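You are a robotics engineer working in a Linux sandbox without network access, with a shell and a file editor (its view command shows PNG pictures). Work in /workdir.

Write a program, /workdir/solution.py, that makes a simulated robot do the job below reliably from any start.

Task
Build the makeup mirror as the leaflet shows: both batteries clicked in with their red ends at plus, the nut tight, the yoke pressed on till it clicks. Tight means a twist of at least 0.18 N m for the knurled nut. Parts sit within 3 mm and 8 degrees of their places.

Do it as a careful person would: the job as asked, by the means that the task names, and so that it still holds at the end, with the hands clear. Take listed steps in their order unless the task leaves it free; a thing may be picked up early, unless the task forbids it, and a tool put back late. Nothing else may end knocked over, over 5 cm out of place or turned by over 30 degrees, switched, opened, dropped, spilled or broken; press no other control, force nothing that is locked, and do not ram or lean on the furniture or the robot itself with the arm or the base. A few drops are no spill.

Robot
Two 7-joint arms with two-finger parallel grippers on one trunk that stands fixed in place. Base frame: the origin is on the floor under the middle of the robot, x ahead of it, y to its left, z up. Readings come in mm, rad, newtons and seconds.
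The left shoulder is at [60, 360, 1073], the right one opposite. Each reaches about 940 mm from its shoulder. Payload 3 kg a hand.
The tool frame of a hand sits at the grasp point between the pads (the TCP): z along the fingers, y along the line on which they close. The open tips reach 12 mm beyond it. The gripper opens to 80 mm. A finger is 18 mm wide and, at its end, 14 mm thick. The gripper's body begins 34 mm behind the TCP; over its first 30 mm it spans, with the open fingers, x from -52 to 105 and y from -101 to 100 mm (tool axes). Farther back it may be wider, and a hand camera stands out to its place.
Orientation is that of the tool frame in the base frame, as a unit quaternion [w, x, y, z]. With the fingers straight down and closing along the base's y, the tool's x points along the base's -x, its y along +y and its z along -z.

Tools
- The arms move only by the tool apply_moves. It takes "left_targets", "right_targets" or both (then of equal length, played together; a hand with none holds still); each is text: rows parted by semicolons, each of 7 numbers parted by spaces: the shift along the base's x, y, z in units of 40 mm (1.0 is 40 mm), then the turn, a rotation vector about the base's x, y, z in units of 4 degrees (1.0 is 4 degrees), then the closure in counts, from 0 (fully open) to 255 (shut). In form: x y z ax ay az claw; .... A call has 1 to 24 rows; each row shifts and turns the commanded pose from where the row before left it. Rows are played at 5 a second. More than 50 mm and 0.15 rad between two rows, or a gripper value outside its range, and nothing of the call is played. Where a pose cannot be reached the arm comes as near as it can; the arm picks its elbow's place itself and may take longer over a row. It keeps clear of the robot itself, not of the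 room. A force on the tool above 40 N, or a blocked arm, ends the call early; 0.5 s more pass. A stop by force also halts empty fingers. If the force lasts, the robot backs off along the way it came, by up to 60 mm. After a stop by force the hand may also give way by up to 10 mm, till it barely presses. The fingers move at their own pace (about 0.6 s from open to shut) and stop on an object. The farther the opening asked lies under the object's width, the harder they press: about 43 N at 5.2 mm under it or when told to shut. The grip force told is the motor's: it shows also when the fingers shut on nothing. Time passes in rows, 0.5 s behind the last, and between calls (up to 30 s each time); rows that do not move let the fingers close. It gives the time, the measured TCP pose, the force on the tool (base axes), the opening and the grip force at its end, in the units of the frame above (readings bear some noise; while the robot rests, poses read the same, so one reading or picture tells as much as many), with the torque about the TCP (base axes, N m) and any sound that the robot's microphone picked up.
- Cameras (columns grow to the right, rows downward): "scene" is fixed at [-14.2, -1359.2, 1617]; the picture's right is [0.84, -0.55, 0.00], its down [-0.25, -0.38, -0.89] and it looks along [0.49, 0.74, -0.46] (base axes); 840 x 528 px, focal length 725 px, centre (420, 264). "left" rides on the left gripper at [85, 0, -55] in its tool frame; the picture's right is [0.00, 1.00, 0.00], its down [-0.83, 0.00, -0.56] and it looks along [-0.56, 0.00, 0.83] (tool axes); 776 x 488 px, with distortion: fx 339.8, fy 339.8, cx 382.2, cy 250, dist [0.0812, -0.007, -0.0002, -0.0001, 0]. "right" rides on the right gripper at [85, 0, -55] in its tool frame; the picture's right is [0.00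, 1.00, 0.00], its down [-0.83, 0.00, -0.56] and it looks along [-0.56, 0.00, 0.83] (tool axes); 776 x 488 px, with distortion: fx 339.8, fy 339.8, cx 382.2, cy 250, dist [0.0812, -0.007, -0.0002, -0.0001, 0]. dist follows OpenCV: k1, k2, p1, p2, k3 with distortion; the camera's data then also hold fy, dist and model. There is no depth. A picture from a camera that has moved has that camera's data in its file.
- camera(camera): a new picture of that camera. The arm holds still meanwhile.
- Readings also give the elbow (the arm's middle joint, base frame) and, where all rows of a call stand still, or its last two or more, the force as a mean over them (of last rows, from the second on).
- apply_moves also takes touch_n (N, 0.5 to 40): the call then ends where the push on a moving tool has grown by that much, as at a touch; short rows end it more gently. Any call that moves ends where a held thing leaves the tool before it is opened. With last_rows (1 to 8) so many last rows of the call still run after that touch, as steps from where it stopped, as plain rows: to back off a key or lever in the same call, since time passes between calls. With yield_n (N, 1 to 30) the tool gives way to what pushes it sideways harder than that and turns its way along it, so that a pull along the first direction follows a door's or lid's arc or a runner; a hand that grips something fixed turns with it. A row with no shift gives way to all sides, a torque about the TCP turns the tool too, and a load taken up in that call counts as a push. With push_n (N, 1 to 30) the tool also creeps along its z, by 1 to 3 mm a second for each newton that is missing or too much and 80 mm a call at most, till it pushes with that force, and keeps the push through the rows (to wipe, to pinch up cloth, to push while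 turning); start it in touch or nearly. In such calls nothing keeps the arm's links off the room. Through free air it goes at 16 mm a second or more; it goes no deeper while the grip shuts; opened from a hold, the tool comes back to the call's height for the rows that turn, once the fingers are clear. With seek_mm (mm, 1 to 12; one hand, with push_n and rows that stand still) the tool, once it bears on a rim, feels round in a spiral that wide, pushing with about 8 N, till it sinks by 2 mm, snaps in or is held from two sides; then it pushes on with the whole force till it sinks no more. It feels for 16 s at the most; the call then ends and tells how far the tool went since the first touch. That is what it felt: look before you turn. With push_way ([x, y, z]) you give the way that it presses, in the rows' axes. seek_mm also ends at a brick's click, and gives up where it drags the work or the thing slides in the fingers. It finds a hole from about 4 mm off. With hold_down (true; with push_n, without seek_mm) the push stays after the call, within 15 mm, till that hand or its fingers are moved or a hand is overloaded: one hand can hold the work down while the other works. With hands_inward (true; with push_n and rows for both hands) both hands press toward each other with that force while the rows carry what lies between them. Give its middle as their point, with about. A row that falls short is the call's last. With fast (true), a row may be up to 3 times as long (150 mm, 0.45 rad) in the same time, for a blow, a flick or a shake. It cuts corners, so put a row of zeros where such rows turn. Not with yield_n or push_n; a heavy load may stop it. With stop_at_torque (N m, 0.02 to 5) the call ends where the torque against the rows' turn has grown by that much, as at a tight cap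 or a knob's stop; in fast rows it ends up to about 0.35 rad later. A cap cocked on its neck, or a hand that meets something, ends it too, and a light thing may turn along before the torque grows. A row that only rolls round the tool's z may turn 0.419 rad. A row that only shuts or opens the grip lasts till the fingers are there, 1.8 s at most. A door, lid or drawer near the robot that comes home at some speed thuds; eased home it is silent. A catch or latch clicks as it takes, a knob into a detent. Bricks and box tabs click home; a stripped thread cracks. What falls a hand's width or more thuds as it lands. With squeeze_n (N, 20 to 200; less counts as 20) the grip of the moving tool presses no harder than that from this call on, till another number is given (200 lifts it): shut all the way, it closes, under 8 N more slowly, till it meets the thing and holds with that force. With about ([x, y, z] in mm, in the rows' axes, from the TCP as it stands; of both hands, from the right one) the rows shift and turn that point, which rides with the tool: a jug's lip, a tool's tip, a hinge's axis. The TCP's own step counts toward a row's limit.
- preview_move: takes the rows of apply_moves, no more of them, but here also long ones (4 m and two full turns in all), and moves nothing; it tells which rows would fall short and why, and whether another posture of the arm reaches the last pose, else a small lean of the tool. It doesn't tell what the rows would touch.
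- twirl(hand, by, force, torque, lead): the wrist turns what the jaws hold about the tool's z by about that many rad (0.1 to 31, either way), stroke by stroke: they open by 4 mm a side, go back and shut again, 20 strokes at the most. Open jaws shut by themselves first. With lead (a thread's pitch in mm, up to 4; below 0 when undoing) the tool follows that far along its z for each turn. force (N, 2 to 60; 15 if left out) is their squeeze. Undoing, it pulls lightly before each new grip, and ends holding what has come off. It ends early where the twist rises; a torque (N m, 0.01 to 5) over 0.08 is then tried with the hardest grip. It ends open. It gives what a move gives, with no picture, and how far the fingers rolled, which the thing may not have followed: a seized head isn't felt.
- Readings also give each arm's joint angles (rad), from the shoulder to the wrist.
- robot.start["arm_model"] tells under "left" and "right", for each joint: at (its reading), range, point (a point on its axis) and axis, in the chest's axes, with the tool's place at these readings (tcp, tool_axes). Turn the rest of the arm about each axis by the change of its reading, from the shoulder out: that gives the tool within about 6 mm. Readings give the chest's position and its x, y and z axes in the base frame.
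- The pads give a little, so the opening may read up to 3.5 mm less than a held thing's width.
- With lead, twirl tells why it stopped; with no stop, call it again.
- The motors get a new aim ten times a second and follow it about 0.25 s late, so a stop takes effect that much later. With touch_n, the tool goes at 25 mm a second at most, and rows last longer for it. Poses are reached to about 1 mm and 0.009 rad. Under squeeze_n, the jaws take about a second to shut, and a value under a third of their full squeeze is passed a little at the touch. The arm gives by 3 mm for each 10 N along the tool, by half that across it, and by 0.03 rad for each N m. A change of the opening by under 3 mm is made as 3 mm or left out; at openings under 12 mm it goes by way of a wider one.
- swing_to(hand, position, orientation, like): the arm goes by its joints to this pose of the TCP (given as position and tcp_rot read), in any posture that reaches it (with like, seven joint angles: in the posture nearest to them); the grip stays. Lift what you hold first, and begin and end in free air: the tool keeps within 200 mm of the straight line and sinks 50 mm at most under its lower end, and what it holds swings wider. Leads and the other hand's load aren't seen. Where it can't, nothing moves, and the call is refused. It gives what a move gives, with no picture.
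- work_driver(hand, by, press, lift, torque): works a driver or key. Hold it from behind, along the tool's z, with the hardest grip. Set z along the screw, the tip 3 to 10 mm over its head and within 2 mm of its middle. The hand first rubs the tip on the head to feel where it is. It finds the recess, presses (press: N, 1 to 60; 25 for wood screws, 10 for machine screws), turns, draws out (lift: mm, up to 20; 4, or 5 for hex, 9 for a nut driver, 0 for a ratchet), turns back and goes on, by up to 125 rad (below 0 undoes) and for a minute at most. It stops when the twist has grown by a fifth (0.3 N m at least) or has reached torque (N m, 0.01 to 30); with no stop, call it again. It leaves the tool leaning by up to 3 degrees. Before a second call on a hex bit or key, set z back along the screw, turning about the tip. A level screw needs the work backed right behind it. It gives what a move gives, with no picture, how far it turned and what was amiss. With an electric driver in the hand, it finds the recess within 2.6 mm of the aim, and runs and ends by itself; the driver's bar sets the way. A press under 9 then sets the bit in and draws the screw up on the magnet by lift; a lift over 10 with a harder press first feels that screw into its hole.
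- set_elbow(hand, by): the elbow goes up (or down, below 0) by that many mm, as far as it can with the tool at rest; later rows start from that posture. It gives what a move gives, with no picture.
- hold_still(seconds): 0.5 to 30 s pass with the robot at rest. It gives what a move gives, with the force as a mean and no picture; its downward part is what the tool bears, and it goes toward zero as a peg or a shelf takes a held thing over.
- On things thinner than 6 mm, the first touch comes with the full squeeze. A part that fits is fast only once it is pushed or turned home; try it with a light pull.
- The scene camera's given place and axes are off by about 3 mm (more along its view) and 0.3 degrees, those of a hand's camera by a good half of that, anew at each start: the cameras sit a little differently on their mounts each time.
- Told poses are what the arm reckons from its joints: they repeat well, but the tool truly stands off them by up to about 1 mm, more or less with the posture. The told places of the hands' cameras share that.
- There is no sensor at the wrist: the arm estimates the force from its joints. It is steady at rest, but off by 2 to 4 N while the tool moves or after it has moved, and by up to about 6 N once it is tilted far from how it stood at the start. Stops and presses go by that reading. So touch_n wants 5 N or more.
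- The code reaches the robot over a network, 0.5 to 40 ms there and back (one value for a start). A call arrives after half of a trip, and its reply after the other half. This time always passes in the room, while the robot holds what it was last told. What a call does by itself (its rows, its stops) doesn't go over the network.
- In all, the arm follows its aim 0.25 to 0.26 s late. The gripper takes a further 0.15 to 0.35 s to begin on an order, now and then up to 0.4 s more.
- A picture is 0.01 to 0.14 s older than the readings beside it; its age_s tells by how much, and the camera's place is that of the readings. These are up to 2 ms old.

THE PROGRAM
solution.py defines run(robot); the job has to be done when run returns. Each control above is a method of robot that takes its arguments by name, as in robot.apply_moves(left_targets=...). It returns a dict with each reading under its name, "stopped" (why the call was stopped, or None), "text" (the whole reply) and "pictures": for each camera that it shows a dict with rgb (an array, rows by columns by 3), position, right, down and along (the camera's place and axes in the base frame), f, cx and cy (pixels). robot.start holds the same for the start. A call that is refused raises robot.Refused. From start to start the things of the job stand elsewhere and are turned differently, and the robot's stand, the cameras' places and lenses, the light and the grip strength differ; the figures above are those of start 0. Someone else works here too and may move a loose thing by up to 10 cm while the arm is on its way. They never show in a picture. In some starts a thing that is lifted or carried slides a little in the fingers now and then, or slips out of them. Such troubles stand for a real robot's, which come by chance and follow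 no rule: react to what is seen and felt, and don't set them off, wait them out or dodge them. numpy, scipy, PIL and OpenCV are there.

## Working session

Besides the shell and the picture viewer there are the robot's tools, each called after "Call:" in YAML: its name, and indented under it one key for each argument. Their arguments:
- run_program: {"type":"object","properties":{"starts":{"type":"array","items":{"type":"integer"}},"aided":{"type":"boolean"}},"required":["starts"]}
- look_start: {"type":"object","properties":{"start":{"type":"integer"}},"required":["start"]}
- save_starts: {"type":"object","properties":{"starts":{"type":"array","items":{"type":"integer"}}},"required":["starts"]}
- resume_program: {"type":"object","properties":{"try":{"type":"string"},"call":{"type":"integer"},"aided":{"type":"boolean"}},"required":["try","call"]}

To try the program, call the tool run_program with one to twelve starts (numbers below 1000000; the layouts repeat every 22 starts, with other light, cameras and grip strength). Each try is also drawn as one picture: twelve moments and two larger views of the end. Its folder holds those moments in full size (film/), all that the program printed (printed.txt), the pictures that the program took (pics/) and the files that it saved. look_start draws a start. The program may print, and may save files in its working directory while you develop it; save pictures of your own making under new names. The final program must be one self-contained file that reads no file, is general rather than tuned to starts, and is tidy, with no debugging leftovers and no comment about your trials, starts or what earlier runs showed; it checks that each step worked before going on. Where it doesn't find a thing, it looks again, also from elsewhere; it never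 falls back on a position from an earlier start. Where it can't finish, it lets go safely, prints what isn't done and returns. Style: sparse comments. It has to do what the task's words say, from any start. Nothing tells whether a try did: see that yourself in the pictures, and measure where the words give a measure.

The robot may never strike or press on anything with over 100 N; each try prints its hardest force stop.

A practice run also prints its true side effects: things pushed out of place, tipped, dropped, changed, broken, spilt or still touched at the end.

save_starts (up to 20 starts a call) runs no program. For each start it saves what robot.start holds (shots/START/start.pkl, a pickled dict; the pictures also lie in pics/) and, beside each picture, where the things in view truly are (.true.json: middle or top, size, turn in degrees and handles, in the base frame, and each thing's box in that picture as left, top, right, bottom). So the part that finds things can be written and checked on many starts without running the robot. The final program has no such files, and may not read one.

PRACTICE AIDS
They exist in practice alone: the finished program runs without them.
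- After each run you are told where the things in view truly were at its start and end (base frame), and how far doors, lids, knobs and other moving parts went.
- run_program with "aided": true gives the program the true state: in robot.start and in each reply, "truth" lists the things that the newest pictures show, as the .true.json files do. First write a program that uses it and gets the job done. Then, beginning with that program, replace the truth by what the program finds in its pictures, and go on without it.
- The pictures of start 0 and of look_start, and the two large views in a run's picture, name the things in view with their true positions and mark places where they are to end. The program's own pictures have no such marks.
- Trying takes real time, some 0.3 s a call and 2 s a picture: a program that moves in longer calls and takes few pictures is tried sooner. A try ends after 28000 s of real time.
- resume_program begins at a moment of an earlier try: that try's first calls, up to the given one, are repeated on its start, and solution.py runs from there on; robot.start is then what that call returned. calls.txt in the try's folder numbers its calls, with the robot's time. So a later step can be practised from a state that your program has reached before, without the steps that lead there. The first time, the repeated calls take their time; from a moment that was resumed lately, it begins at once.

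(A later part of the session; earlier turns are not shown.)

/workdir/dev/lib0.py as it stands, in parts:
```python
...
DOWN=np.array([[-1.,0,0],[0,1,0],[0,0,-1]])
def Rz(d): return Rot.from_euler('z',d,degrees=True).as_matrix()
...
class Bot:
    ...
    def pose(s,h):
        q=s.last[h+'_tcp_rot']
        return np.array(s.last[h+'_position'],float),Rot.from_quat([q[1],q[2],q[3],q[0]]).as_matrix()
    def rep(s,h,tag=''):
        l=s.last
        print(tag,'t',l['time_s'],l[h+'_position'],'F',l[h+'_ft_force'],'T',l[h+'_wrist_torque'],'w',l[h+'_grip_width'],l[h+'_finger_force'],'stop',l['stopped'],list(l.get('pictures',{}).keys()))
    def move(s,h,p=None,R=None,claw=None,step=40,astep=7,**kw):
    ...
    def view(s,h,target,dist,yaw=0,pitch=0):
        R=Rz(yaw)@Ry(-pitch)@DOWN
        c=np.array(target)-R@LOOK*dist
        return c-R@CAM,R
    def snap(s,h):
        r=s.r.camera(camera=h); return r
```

Call:
run_program:
  starts: [11]
  aided: true

```text
start 11: the program ran to its end; ended at 60 s after 58 calls; force stops 0; side effects: none; picture: runs/003_start11/film.png
truly, at the start (base frame, mm): mirror base middle [691.0, -214.0, 794.0], turned -147.0 degrees; battery cover middle [500.0, -159.0, 759.0], turned 17.0 degrees; column middle [675.0, 206.0, 752.0], turned 72.0 degrees; mirror head middle [704.0, -482.0, 813.0], turned -88.0 degrees; battery middle [586.0, 112.0, 755.0], turned -106.0 degrees; battery middle [629.0, 101.0, 755.0], turned 74.0 degrees; knurled nut middle [576.0, 224.0, 746.0], turned -29.0 degrees; yoke middle [542.0, -436.0, 797.0], turned -104.0 degrees; yoke rest middle [542.0, -436.0, 752.0], turned -104.0 degrees; battery rest middle [607.0, 106.0, 746.0], turned -106.0 degrees; mirror rest middle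 [704.0, -482.0, 779.0], turned -88.0 degrees; mirror leaflet middle [918.0, 128.0, 873.0], turned -95.0 degrees
truly, at the end (base frame, mm): mirror base middle [691.0, -214.0, 794.0], turned -147.0 degrees; battery cover middle [500.0, -159.0, 759.0], turned 17.0 degrees; column middle [675.0, 206.0, 752.0], turned 72.0 degrees; mirror head middle [704.0, -482.0, 813.0], turned -88.0 degrees; battery middle [586.0, 112.0, 755.0], turned -106.0 degrees; battery middle [629.0, 101.0, 755.0], turned 74.0 degrees; knurled nut middle [576.0, 224.0, 746.0], turned -29.0 degrees; yoke middle [542.0, -436.0, 797.0], turned -104.0 degrees; yoke rest middle [542.0, -436.0, 752.0], turned -104.0 degrees; mirror rest middle [704.0, -482.0, 779.0], turned -88.0 degrees; battery rest middle [607.0, 106.0, 746.0], turned -106.0 degrees
] t 8.2 [825.9, 133.4, 927.1] F [1.5, 2.2, 1.5] T [-0.24, 0.11, -0.18] w 79.9 0.0 stop None []
leaf[795.8 133.4 866.6] t 9.2 [795.9, 132.8, 866.3] F [1.8, 1.1, -0.2] T [-0.02, 0.23, 0.01] w 79.9 0.0 stop None []
leaf[ 866.2   13.4 1016.6] t 11.2 [857.4, 27.0, 999.3] F [1.7, 1.6, -0.3] T [-0.15, 0.23, -0.06] w 79.9 0.1 stop None []
leaf[816.2  13.4 926.6] t 12.7 [816.0, 13.9, 926.7] F [1.9, 0.2, 0.1] T [-0.07, 0.25, 0.08] w 79.9 0.2 stop None []
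leaf[786.2  13.4 866.6] t 13.7 [786.5, 13.4, 867.0] F [1.4, 0.5, 1.6] T [-0.01, 0.19, 0.02] w 79.9 0.0 stop None []
bat[607.5 106.  818.9] t 18.1 [607.6, 107.6, 819.3] F [-0.3, 0.0, 0.3] T [0.05, -0.17, 0.01] w 79.9 0.0 stop None []
bat[607.2 105.6 818.9] t 21.2 [607.3, 104.6, 819.0] F [-0.1, 0.6, -0.5] T [0.04, 0.03, -0.07] w 79.9 0.0 stop None []
bat[644.3  95.3 826.9] t 23.5 [644.1, 94.6, 826.3] F [-2.0, -0.7, -0.4] T [0.13, -0.22, 0.11] w 79.9 0.1 stop None []
col[681.1 206.  810.7] t 25.3 [681.4, 206.5, 811.2] F [0.7, 0.6, -0.9] T [0.1, -0.01, -0.08] w 79.9 0.1 stop None []
nut[582.1 224.  810.7] t 26.4 [582.0, 223.9, 810.9] F [0.4, 0.3, -0.5] T [0.21, 0.01, -0.01] w 79.9 0.1 stop None []
base[ 652.  -214.   916.7] t 29.7 [652.3, -212.8, 917.4] F [-0.8, -0.5, -1.3] T [0.29, -0.09, 0.15] w 79.9 0.1 stop None []
base[ 671.5 -247.7  916.7] t 32.0 [671.3, -248.8, 916.0] F [-1.9, 0.9, -1.2] T [0.02, -0.12, 0.26] w 79.9 0.1 stop None []
base[ 723.3 -193.   916.9] t 34.3 [720.2, -192.6, 916.0] F [1.2, 0.5, 0.2] T [0.17, 0.14, 0.37] w 79.9 0.0 stop None []
base[ 637.6 -248.7  894.1] t 36.7 [640.3, -248.8, 895.5] F [-0.8, 0.7, -1.1] T [0.16, -0.11, 0.09] w 79.9 0.1 stop None []
cover[ 489.2 -159.   855.4] t 39.9 [489.5, -159.5, 854.9] F [-0.2, -1.4, 0.0] T [0.23, -0.04, 0.2] w 79.9 0.1 stop None []
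yoke[ 515.1 -429.3  910.2] t 43.9 [515.1, -429.6, 911.0] F [-0.4, -1.2, -0.6] T [0.31, -0.23, 0.22] w 79.9 0.1 stop None []
yoke[ 579.5 -445.4  906.9] t 46.2 [578.3, -446.5, 906.7] F [-1.7, 3.7, 1.6] T [-0.2, -0.08, 0.52] w 79.9 0.1 stop None []
yoke[ 524.2 -457.2  910.2] t 49.7 [525.1, -456.7, 910.0] F [0.7, -0.9, 0.1] T [0.33, 0.03, 0.18] w 79.9 0.1 stop None []
head[ 665.  -482.   946.7] t 52.9 [664.9, -482.3, 945.9] F [-1.1, -0.9, -1.2] T [0.25, -0.04, 0.17] w 79.9 0.0 stop None []
head[ 742.6 -482.   946.9] t 54.9 [734.7, -481.4, 947.1] F [-0.3, 2.7, 0.0] T [0.01, -0.16, 0.42] w 79.9 0.0 stop None []
head[ 684.5 -515.7  946.7] t 57.6 [684.0, -515.0, 946.6] F [0.0, -0.3, -2.1] T [0.26, -0.1, 0.21] w 79.9 0.1 stop None []
```

```bash
cd /workdir/runs/003_start11; ls . pics film | head -120 | tr '\n' ' '; head -c 4500 printed.txt | tail -c 2700; head -5 calls.txt
```

```text
.: calls.txt film film.png pics printed.txt solution.py  film: 00_0s.png 01_5s.png 02_11s.png 03_18s.png 04_24s.png 05_30s.png 06_37s.png 07_43s.png 08_50s.png 09_55s.png 10_60s.png 11_60s.png  pics: 000_left.json 000_left.png 000_right.json 000_right.png 000_scene.json 000_scene.png 002_left.json 002_left.png 004_left.json 004_left.png 006_left.json 006_left.png 009_left.json 009_left.png 011_left.json 011_left.png 013_left.json 013_left.png 015_left.json 015_left.png 018_left.json 018_left.png 020_left.json 020_left.png 022_left.json 022_left.png 026_left.json 026_left.png 028_left.json 028_left.png 031_left.json 031_left.png 033_left.json 033_left.png 035_left.json 035_left.png 039_right.json 039_right.png 041_right.json 041_right.png 043_right.json 043_right.png 046_right.json 046_right.png 049_right.json 049_right.png 053_right.json 053_right.png 055_right.json 055_right.png 058_right.json 058_right.png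 061_right.json 061_right.png 064_right.json 064_right.png 066_right.json 066_right.png 0.0 stop None []
time_s: 1.8
left_position: [759.8, 142.8, 1009.4]
left_tcp_rot: [0.214, 0.041, 0.976, -0.011]
left_ft_force: [1.8, 2.2, 1.0]
left_wrist_torque: [-0.3, 0.2, -0.14]
left_grip_width: 79.9
left_finger_force: 0.0
left_joint angles: [0.243, 0.445, 0.072, 1.758, -0.232, 0.531, 0.394]
left_elbow: [262.8, 304.1, 1322.9]
right_position: [624.5, -242.2, 1081.1]
right_tcp_rot: [0.0, 0.0, 1.0, 0.0]
right_ft_force: [-0.8, -1.3, -0.3]
right_wrist_torque: [0.32, 0.02, 0.15]
right_grip_width: 79.9
right_finger_force: 0.2
right_joint angles: [0.122, 0.08, 0.086, 1.943, -0.007, 1.119, 0.211]
right_elbow: [165.8, -340.0, 1381.1]
left joints allow a turn about the tool's z of: [4.363, -2.269]
chest position: [-0.2, 0.1, 1072.9]
chest axes: [[1.0, 0.0, 0.0002], [0.0, 1.0, -0.0001], [-0.0002, 0.0001, 1.0]]
head pan, tilt: [-0.248, 0.808]
taken
dict_keys(['stopped', 'text', 'taken', 'truth', 'pictures'])
leaf[ 885.4  253.4 1016.6] t 3.3 [885.1, 252.4, 1016.9] F [1.4, 0.6, 1.4] T [-0.08, 0.23, -0.18] w 79.9 0.1 stop None []
leaf[835.4 253.4 926.6] t 4.4 [835.3, 253.8, 925.8] F [1.1, 1.6, 1.3] T [-0.02, 0.16, -0.07] w 79.9 0.0 stop None []
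leaf[805.4 253.4 866.6] t 5.4 [805.5, 253.7, 866.8] F [2.2, 2.2, 0.9] T [-0.07, 0.11, -0.05] w 79.9 0.0 stop None []
leaf[ 875.8  133.4 1016.6] t 7.1 [875.2, 133.6, 1016.2] F [1.7, 1.1, 0.0] T [-0.12, 0.19, -0.14] w 79.9 0.0 stop None []
leaf[825.8 133.4 926.6] t 8.2 [825.9, 133.4, 927.1] F [1.5, 2.2, 1.5] T [-0.24, 0.11, -0.18] w 79.9 0.0 stop None []
leaf[795.8 133.4 866.6] t 9.2 [795.9, 132.8, 866.3] F [1.8, 1.1, -0.2] T [-0.02, 0.23, 0.01] w 79.9 0.0 stop None []
leaf[ 866.2   13.4 1016.6] t 11.2 [857.4, 27.0, 999.3] F [1.7, 1.6, -0.3] T [-0.15, 0.23, -0.06] w 79.9 0.1 stop None []
leaf[816.2  13.4 926.6] t 12.7 [816.0, 13.9, 926.7] F [1.9, 0.2, 0.1] T [-0.07, 0.25, 0.08] w 79.9 0.2 stop None []
leaf[786.2  13.4 866.6] t 13.7 [786.5, 13.4, 867.0] F [1.4, 0.5, 1.6] T [-0.01, 0.19, 0.02] w 79.9 0.0 stop None []
bat[607.5 106.  818.9] t 18.1 [607.6, 107.6, 819.3] F [-0.3, 0.0, 0.3] T [0.05, -0.17, 0.01] w 79.9 0.0 stop None []
bat[607.2 105.6 818.9] t 21.2 [607.3, 104.6, 819.0] F [-0.1, 0.6, -0.5] T [0.04, 0.03, -0.07] w 79.9 0.0 stop None []
bat[644.3  95.3 826.9] t 23.5 [644.1, 94.6, 826.3] F [-2.0, -0.7, -0.4] T [0.13, -0.22, 0.11] w 79.9 0.1 stop None []
col[681.1 206.  810.7] t 25.3 [681.4, 206.5, 811.2] F [0.7, 0.6, -0.9] T [0.1, -0.01, -0.08] w 79.9 0.1 stop None []
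nut[582.1 224.  810.7] t 26.4 [582.0, 223.9, 810.9] F [0.4, 0.3, -0.5] T [0.21, 0.01, -0.01] w 79.9 0.1 stop None []
base[ 652.  -214.   916.7] t 29.7 [652.3, -212.8, 917.4] F [-0.8, -0.5, -1.3] T [0.29, -0.09, 0.15] w 79.9 0.1 stop None []
base[ 671.5 -241 1.8 s apply_moves
2 1.8 s camera
3 3.3 s apply_moves
4 3.3 s camera
5 4.4 s apply_moves
```

```bash
cd /workdir; cat > dev/mont.py <<'E'
import sys,glob,os
from PIL import Image,ImageDraw
def mont(files,out,cols=2,scale=1.0,rot=False,crop=None):
    ims=[]
    for f in files:
        im=Image.open(f).convert('RGB')
        if crop: im=im.crop(crop)
        if rot: im=im.rotate(180)
        if scale!=1: im=im.resize((int(im.width*scale),int(im.height*scale)),Image.LANCZOS)
        ImageDraw.Draw(im).text((3,3),os.path.basename(f),fill=(255,255,0))
        ims.append(im)
    w=max(i.width for i in ims);h=max(i.height for i in ims)
    W=Image.new('RGB',(w*cols,h*((len(ims)+cols-1)//cols)))
    for k,i in enumerate(ims): W.paste(i,((k%cols)*w,(k//cols)*h))
    W.save(out)
if __name__=='__main__':
    import argparse
    a=argparse.ArgumentParser();a.add_argument('f',nargs='+');a.add_argument('-c',type=int,default=2);a.add_argument('-s',type=float,default=1);a.add_argument('-r',action='store_true');a.add_argument('-o',default='/tmp/a.png');a.add_argument('-k',default=None)
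    a=a.parse_args(); mont(a.f,a.o,a.c,a.s,a.r,tuple(map(int,a.k.split(','))) if a.k else None)
E
cd runs/003_start11/pics; python3 /workdir/dev/mont.py -r 002_left.png 011_left.png 013_left.png 015_left.png
```

```text
(no output)
```

View /tmp/a.png

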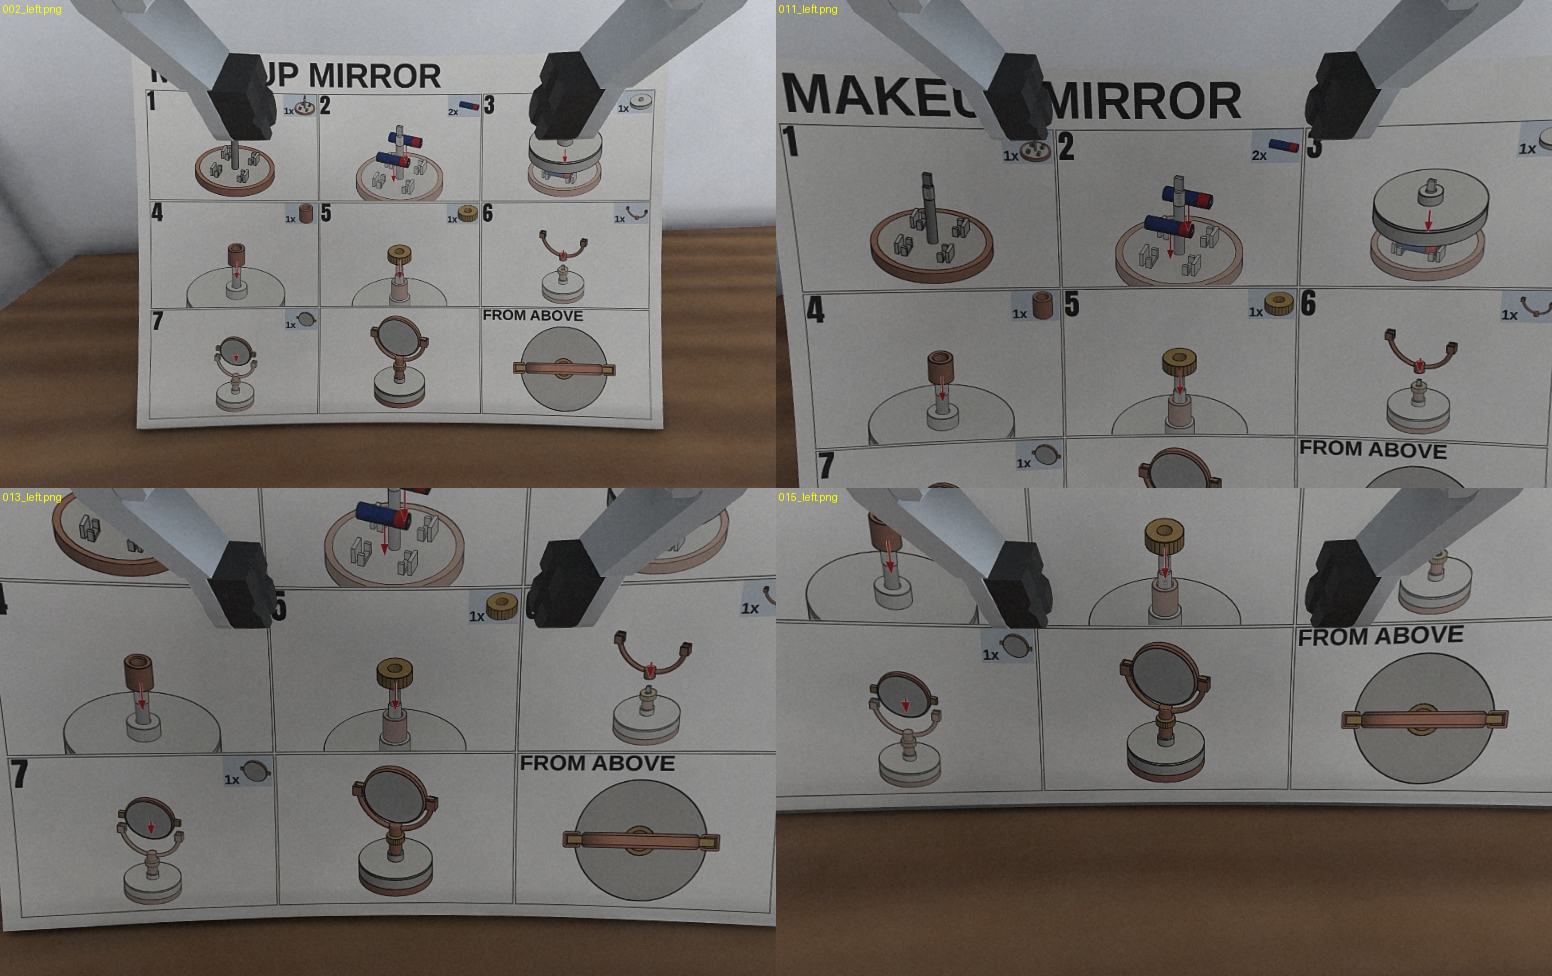

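```bash
cd /workdir/runs/003_start11/pics; python3 /workdir/dev/mont.py -r -s 2 -k 200,80,580,420 039_right.png 041_right.png 043_right.png 046_right.png;  python3 /workdir/dev/mont.py -r -s 1.5 -c 3 -k 220,110,560,390 026_left.png 028_left.png 031_left.png 033_left.png 035_left.png 049_right.png -o /tmp/b.png
```

```text
(no output)
```

View /tmp/a.png

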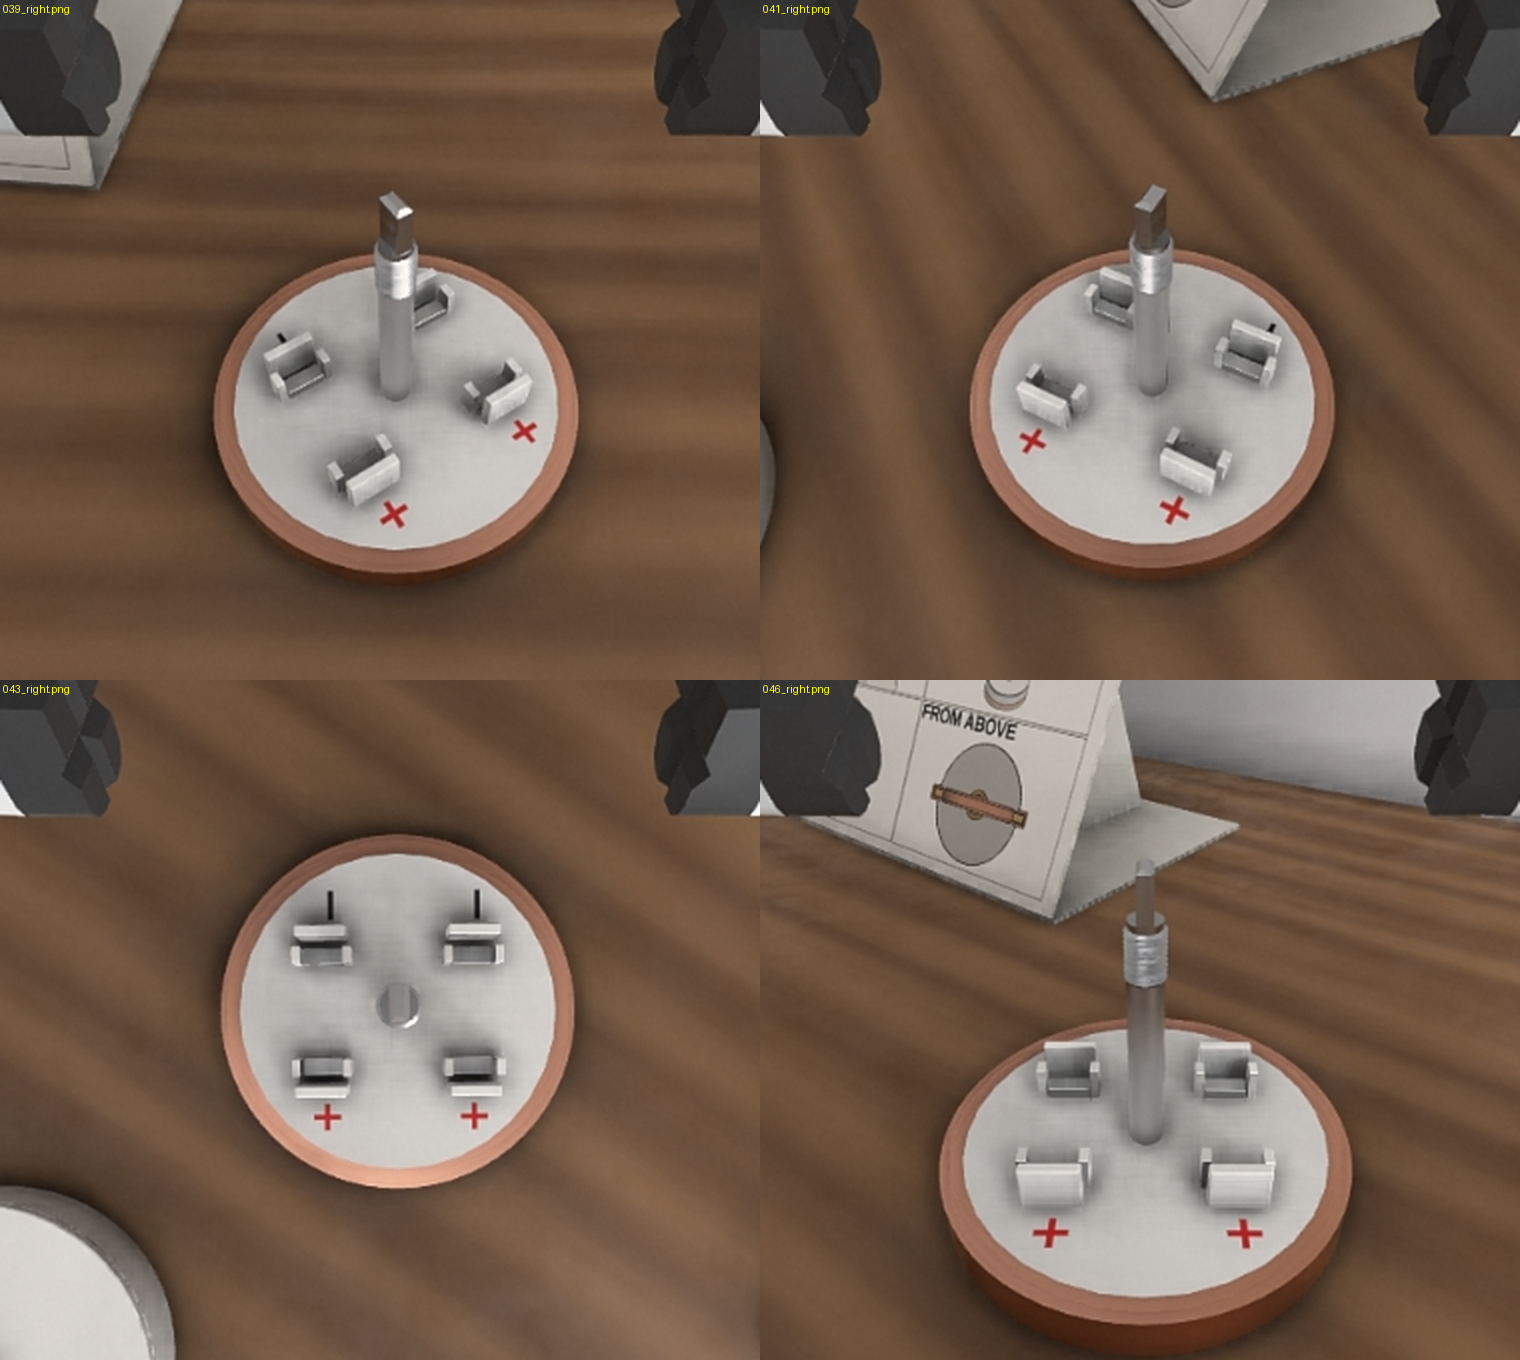

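View /tmp/b.png

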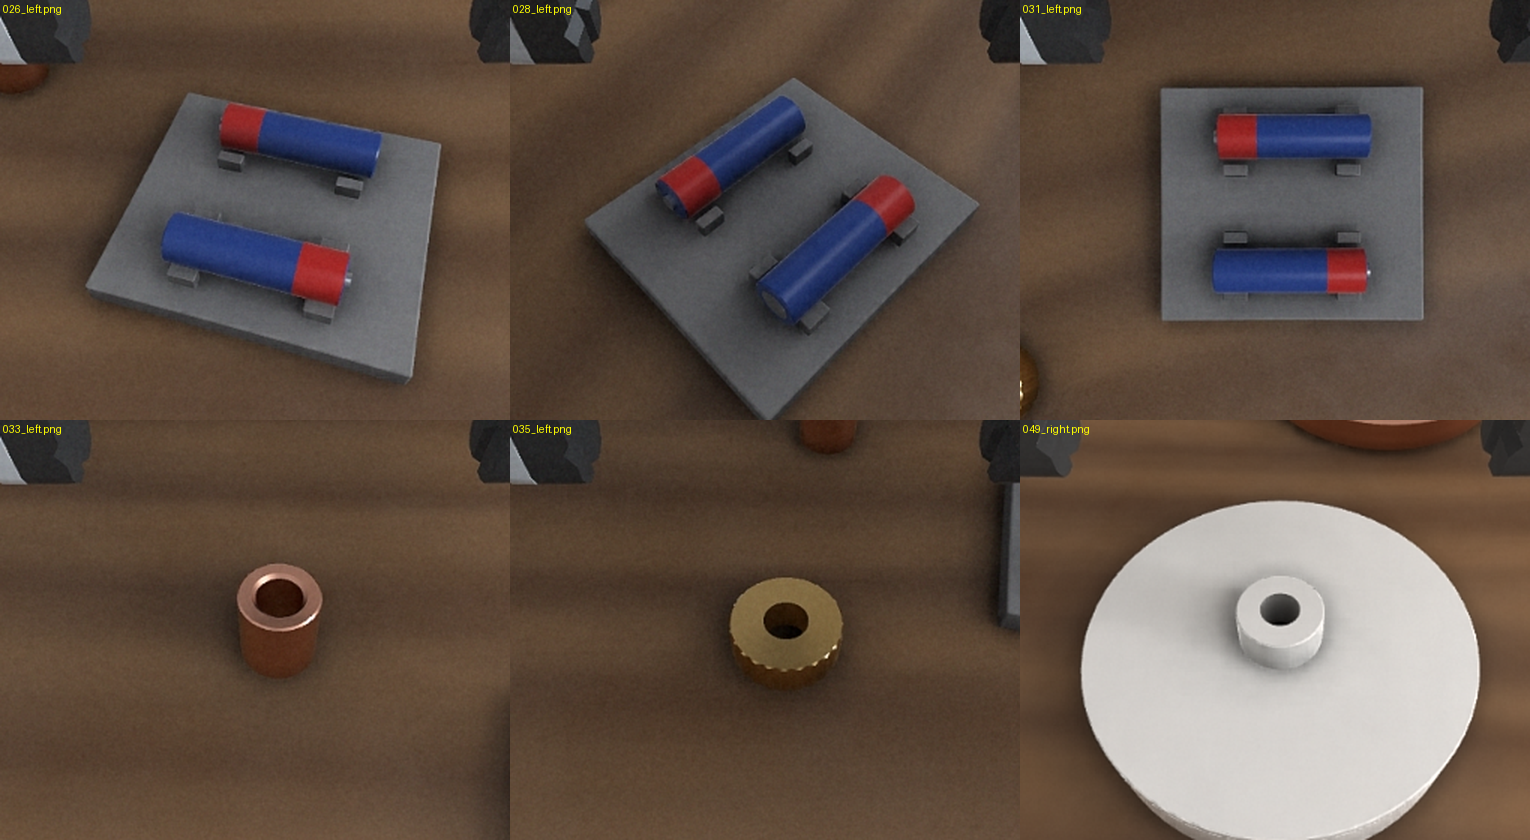

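```bash
cd /workdir/runs/003_start11/pics; python3 /workdir/dev/mont.py -r -s 1.5 -c 3 -k 195,60,575,400 053_right.png 055_right.png 058_right.png 061_right.png 064_right.png 066_right.png
```

```text
(no output)
```

View /tmp/a.png

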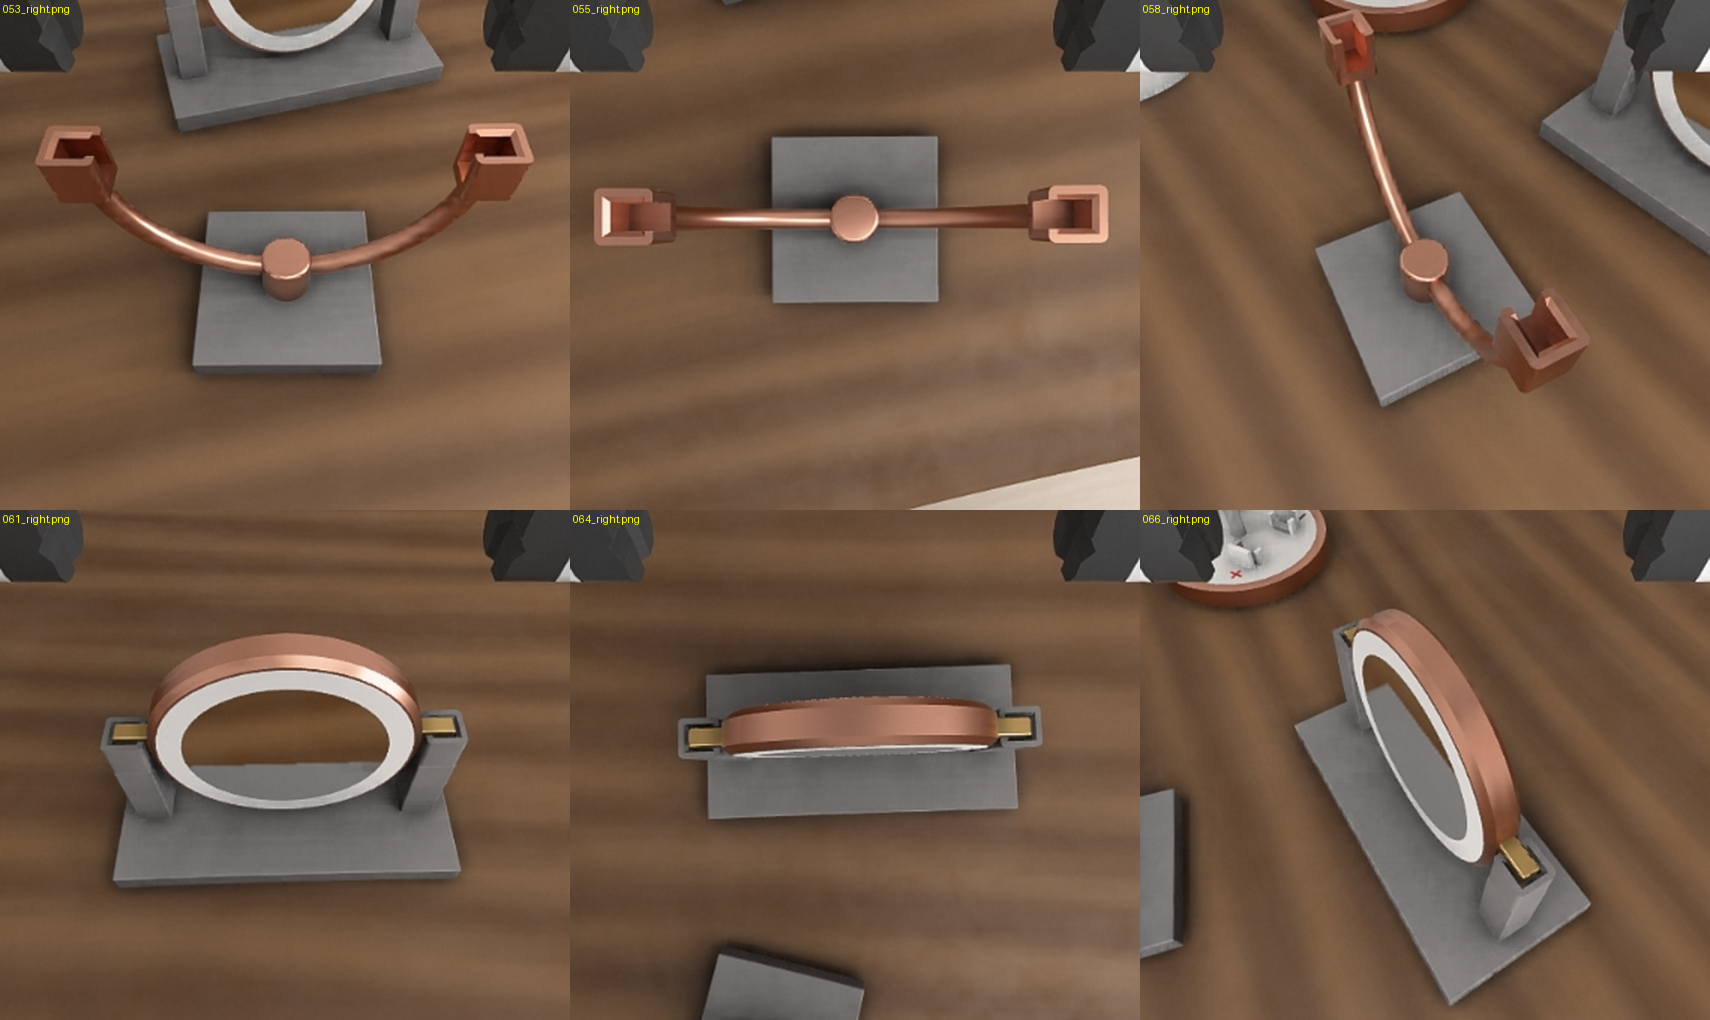

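```bash
cd /workdir; cat > dev/geo.py <<'E'
import numpy as np, cv2, json, glob
from PIL import Image, ImageDraw
def load(f):
    d=json.load(open(f[:-4]+'.json')); d['rgb']=np.array(Image.open(f).convert('RGB'))
    for k in('position','right','down','along'): d[k]=np.array(d[k])
    return d
def proj(c,P):
    P=np.asarray(P,float)-c['position']
    z=P@c['along']; x=P@c['right']/z; y=P@c['down']/z
    if 'dist' in c:
        k1,k2,p1,p2,k3=c['dist']; r=x*x+y*y; g=1+r*(k1+r*(k2+r*k3))
        x,y=x*g+2*p1*x*y+p2*(r+2*x*x),y*g+p1*(r+2*y*y)+2*p2*x*y
    return np.stack([c['f']*x+c['cx'],c.get('fy',c['f'])*y+c['cy']],-1)
def ortho(c,o,ex,ey,half,res,off=0.0):
    hx,hy=(half,half) if np.isscalar(half) else half
    u=np.arange(-hx,hx+1e-6,res); v=np.arange(-hy,hy+1e-6,res)
    P=np.array(o,float)+u[None,:,None]*np.array(ex)-v[:,None,None]*np.array(ey)
    q=(proj(c,P)+off).astype(np.float32)
    return cv2.remap(c['rgb'],q[...,0],q[...,1],cv2.INTER_CUBIC)
def grid(im,half,res,step=10,label=''):
    hx,hy=(half,half) if np.isscalar(half) else half
    im=Image.fromarray(im).convert('RGB'); d=ImageDraw.Draw(im,'RGBA')
    for k in range(-int(hx//step),int(hx//step)+1):
        x=(k*step+hx)/res; d.line([(x,0),(x,im.height)],fill=(0,255,255,70)); d.text((x+1,0),str(k*step),fill=(255,255,0))
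    for k in range(-int(hy//step),int(hy//step)+1):
        y=(hy-k*step)/res; d.line([(0,y),(im.width,y)],fill=(0,255,255,70)); d.text((0,y+1),str(k*step),fill=(255,255,0))
    d.text((30,14),label,fill=(255,0,255))
    return np.array(im)
def axes(yaw):
    a=np.radians(yaw); return np.array([np.cos(a),np.sin(a),0]),np.array([-np.sin(a),np.cos(a),0]),np.array([0,0,1.])
def save(ims,cols,f='/tmp/a.png'):
    w=max(i.shape[1] for i in ims);h=max(i.shape[0] for i in ims)
    W=np.zeros((h*((len(ims)+cols-1)//cols),w*cols,3),np.uint8)
    for k,i in enumerate(ims): W[(k//cols)*h:(k//cols)*h+i.shape[0],(k%cols)*w:(k%cols)*w+i.shape[1]]=i
    Image.fromarray(W).save(f)
E
cat > /tmp/t.py <<'E'
import sys; sys.path.insert(0,'/workdir/dev')
from geo import *
D='/workdir/runs/003_start11/pics/'
ex,ey,ez=axes(-147)
ims=[]
for f in ['043','039','041','046']:
    c=load(D+f+'_right.png')
    ims.append(grid(ortho(c,[691,-214,756],ex,ey,70,0.2),70,0.2,10,f))
save(ims,2)
E
python3 /tmp/t.py
```

```text
(no output)
```

View /tmp/a.png

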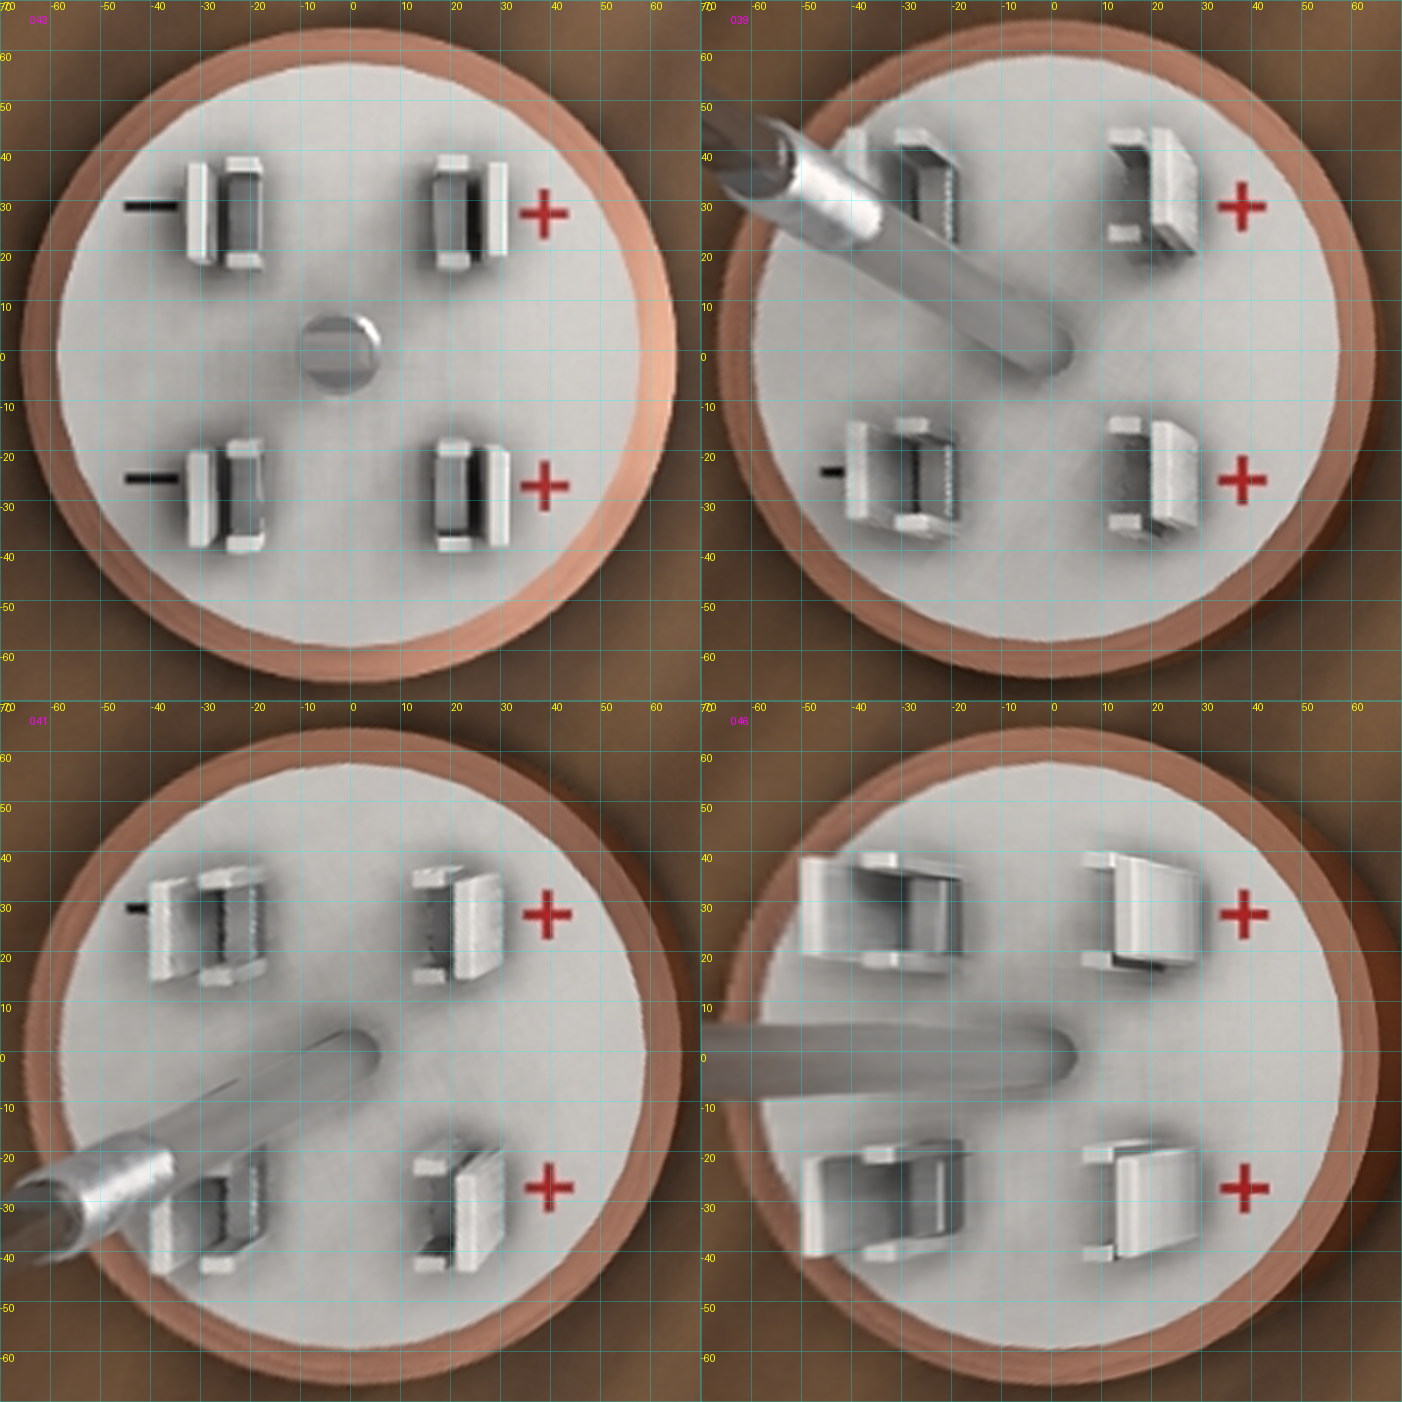

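```bash
cd /workdir; cat dev/lib0.py > solution.py; cat >> solution.py <<'E'
def run(robot):
    b=Bot(robot)
    def go(h,t,d,yaw=0,pitch=0,tag=''):
        p,R=b.view(h,t,d,yaw,pitch)
        b.move(h,p,R); b.move(h,p,R)
        r=b.snap(h)
        return r
    b.move('right',[500,-150,950],DOWN,claw=160); b.rep('right')
    go('left',[470,-150,1000],330,-90,56); b.rep('left')
    b.move('right',[500,-150,950],Rz(90)@DOWN); b.rep('right')
    go('left',[500,-150,1000],330,-90,56); b.rep('left')
    b.move('left',[450,350,1050],DOWN)
    b.move('right',[520,-230,950],DOWN,claw=0)
    go('right',[691,-214,810],170,33,35)
    b.move('right',[620,-300,950],DOWN)
    go('right',[691,-214,810],170,123,35)
    b.move('right',[620,-300,990],DOWN)
    b.move('right',[420,-400,950],DOWN)
    go('right',[542,-436,810],200,-14,35)
    b.move('right',[420,-400,990],DOWN)
    b.move('right',[560,-600,990],Rz(92)@DOWN)
    go('right',[704,-482,830],200,92,35)
    b.move('right',[700,-560,990],Rz(92)@DOWN)
    b.move('right',[700,-482,990],Rz(160)@DOWN)
    go('right',[704,-482,830],200,160,-10);b.rep('right')
    b.move('right',[700,-482,990],Rz(92)@DOWN)
    # is the rest loose?
    b.move('right',[704,-482,900],Rz(92)@DOWN,claw=100); b.rep('right')
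    b.move('right',[704,-482,864],Rz(92)@DOWN,step=10); b.rep('right')
    b.move('right',claw=255,squeeze_n=40); b.rep('right'); b.snap('right')
    b.move('right',[684,-482,864],step=3,touch_n=15); b.rep('right'); print(b.last['text'][-300:])
    r=b.snap('right'); print([(t['name'],t['centre'],t['yaw'],t['tilt']) for t in r['truth']])
    p,R=b.pose('right')
    b.move('right',p+[0,0,60],step=5); b.rep('right')
    b.last=robot.hold_still(seconds=1); b.rep('right')
    r=b.snap('right'); print([(t['name'],t['centre'],t['yaw'],t['tilt']) for t in r['truth']])
E
```

```text
(no output)
```

Call:
run_program:
  starts: [11]
  aided: true

```text
start 11: the program ran to its end; ended at 64 s after 42 calls; force stops 0; side effects: lm head is still touched; picture: runs/004_start11/film.png
truly, at the start (base frame, mm): mirror base middle [691.0, -214.0, 794.0], turned -147.0 degrees; battery cover middle [500.0, -159.0, 759.0], turned 17.0 degrees; column middle [675.0, 206.0, 752.0], turned 72.0 degrees; mirror head middle [704.0, -482.0, 813.0], turned -88.0 degrees; battery middle [586.0, 112.0, 755.0], turned -106.0 degrees; battery middle [629.0, 101.0, 755.0], turned 74.0 degrees; knurled nut middle [576.0, 224.0, 746.0], turned -29.0 degrees; yoke middle [542.0, -436.0, 797.0], turned -104.0 degrees; yoke rest middle [542.0, -436.0, 752.0], turned -104.0 degrees; battery rest middle [607.0, 106.0, 746.0], turned -106.0 degrees; mirror rest middle [704.0, -482.0, 779.0], turned -88.0 degrees; mirror leaflet middle [918.0, 128.0, 873.0], turned -95.0 degrees
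truly, at the end (base frame, mm): mirror base middle [691.0, -214.0, 794.0], turned -147.0 degrees; battery cover middle [500.0, -159.0, 759.0], turned 17.0 degrees; column middle [675.0, 206.0, 752.0], turned 72.0 degrees; mirror head middle [684.0, -482.0, 872.0], turned -88.0 degrees; battery middle [586.0, 112.0, 755.0], turned -106.0 degrees; battery middle [629.0, 101.0, 755.0], turned 74.0 degrees; knurled nut middle [576.0, 224.0, 746.0], turned -29.0 degrees; yoke middle [542.0, -436.0, 797.0], turned -104.0 degrees; mirror rest middle [684.0, -482.0, 779.0], turned -88.0 degrees; yoke rest middle [542.0, -436.0, 752.0], turned -104.0 degrees; battery rest middle [607.0, 106.0, 746.0], turned -106.0 degrees
 t 1.8 [499.8, -149.8, 950.0] F [0.6, -2.8, -0.2] T [0.48, 0.06, 0.23] w 29.5 0.1 stop None []
 t 6.1 [470.2, 87.4, 1037.6] F [-2.8, -1.9, -1.2] T [0.02, -0.22, 0.54] w 79.9 0.0 stop None []
 t 9.2 [500.2, -149.6, 950.2] F [-0.1, -0.6, -0.1] T [0.14, -0.02, 0.24] w 29.5 0.0 stop None []
 t 10.8 [500.1, 87.0, 1037.9] F [-2.0, -0.9, -1.8] T [-0.11, -0.14, 0.33] w 79.9 0.1 stop None []
 t 51.1 [711.4, -484.6, 943.7] F [0.1, -1.5, -1.0] T [0.19, 0.04, 0.31] w 79.9 0.1 stop None []
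 t 54.7 [703.7, -481.8, 899.8] F [0.0, -0.3, 0.0] T [0.19, -0.15, 0.16] w 49.0 0.1 stop None []
 t 56.0 [704.2, -482.3, 864.7] F [0.5, -0.5, 1.6] T [0.28, 0.05, 0.27] w 49.0 0.0 stop None []
 t 57.2 [704.2, -482.3, 864.6] F [0.1, -0.8, 2.1] T [0.43, 0.07, 0.3] w 16.0 35.3 stop None []
 t 59.1 [685.3, -481.7, 865.2] F [3.8, 0.9, -1.1] T [0.15, 0.06, 0.13] w 16.0 35.3 stop None []
t angles: [0.349, 0.623, -0.585, 1.869, 0.471, 0.78, -2.096]
right_elbow: [301.1, -321.0, 1288.8]
right joints allow a turn about the tool's z of: [4.538, -2.443]
chest position: [0.2, 0.0, 1072.9]
chest axes: [[1.0, 0.0, -0.0001], [0.0, 1.0, 0.0], [0.0001, 0.0, 1.0]]
head pan, tilt: [-0.248, 0.808]
[('mirror base', [691.0, -214.0, 794.0], -147.0, 0), ('battery cover', [500.0, -159.0, 759.0], 17.0, 0), ('column', [675.0, 206.0, 752.0], 72.0, 0), ('mirror head', [686.0, -482.0, 813.0], -88.0, 1), ('battery', [586.0, 112.0, 755.0], -106.0, 9), ('battery', [629.0, 101.0, 755.0], 74.0, 9), ('knurled nut', [576.0, 224.0, 746.0], -29.0, 0), ('yoke', [542.0, -436.0, 797.0], -104.0, 0), ('mirror rest', [687.0, -482.0, 780.0], -88.0, 1), ('yoke rest', [542.0, -436.0, 752.0], -104.0, 0), ('battery rest', [607.0, 106.0, 746.0], -106.0, 0)]
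 t 62.0 [684.1, -482.0, 923.7] F [-0.9, 0.4, -5.7] T [0.14, -0.1, 0.04] w 16.0 35.2 stop None []
 t 63.5 [684.0, -482.2, 923.4] F [-1.0, 0.5, -5.7] T [0.12, -0.09, 0.03] w 16.0 35.3 stop None []
[('mirror base', [691.0, -214.0, 794.0], -147.0, 0), ('battery cover', [500.0, -159.0, 759.0], 17.0, 0), ('column', [675.0, 206.0, 752.0], 72.0, 0), ('mirror head', [684.0, -482.0, 872.0], -88.0, 0), ('battery', [586.0, 112.0, 755.0], -106.0, 9), ('battery', [629.0, 101.0, 755.0], 74.0, 9), ('knurled nut', [576.0, 224.0, 746.0], -29.0, 0), ('yoke', [542.0, -436.0, 797.0], -104.0, 0), ('mirror rest', [684.0, -482.0, 779.0], -88.0, 0), ('yoke rest', [542.0, -436.0, 752.0], -104.0, 0), ('battery rest', [607.0, 106.0, 746.0], -106.0, 0)]
```

```bash
cd /workdir; ls runs; ls runs/*/pics | tail -28 | grep png | tr '\n' ' '
```

```text
003_start11
004_start11
000_left.png 000_right.png 000_scene.png 005_left.png 010_left.png 016_right.png 021_right.png 027_right.png 034_right.png 040_right.png 046_right.png 048_right.png 052_right.png 
```

```bash
cd /workdir; cat > /tmp/t.py <<'E'
import sys; sys.path.insert(0,'/workdir/dev')
from geo import *
D='/workdir/runs/004_start11/pics/'
ims=[]
for f in ['005','010']:
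    c=load(D+f+'_left.png')
    ims.append(grid(ortho(c,[500,-150,1020],[-1,0,0],[0,0,1],(130,100),0.36),(130,100),0.36,20,f))
ex,ey,ez=axes(-147)
c=load(D+'016_right.png'); ims.append(grid(ortho(c,[691,-214,800],ey,ez,(70,55),0.2),(70,55),0.2,10,'rod end-on; z0=800'))
c=load(D+'021_right.png'); ims.append(grid(ortho(c,[691,-214,800],-ex,ez,(70,55),0.2),(70,55),0.2,10,'rod side; z0=800'))
save(ims,2)
E
python3 /tmp/t.py
```

```text
(no output)
```

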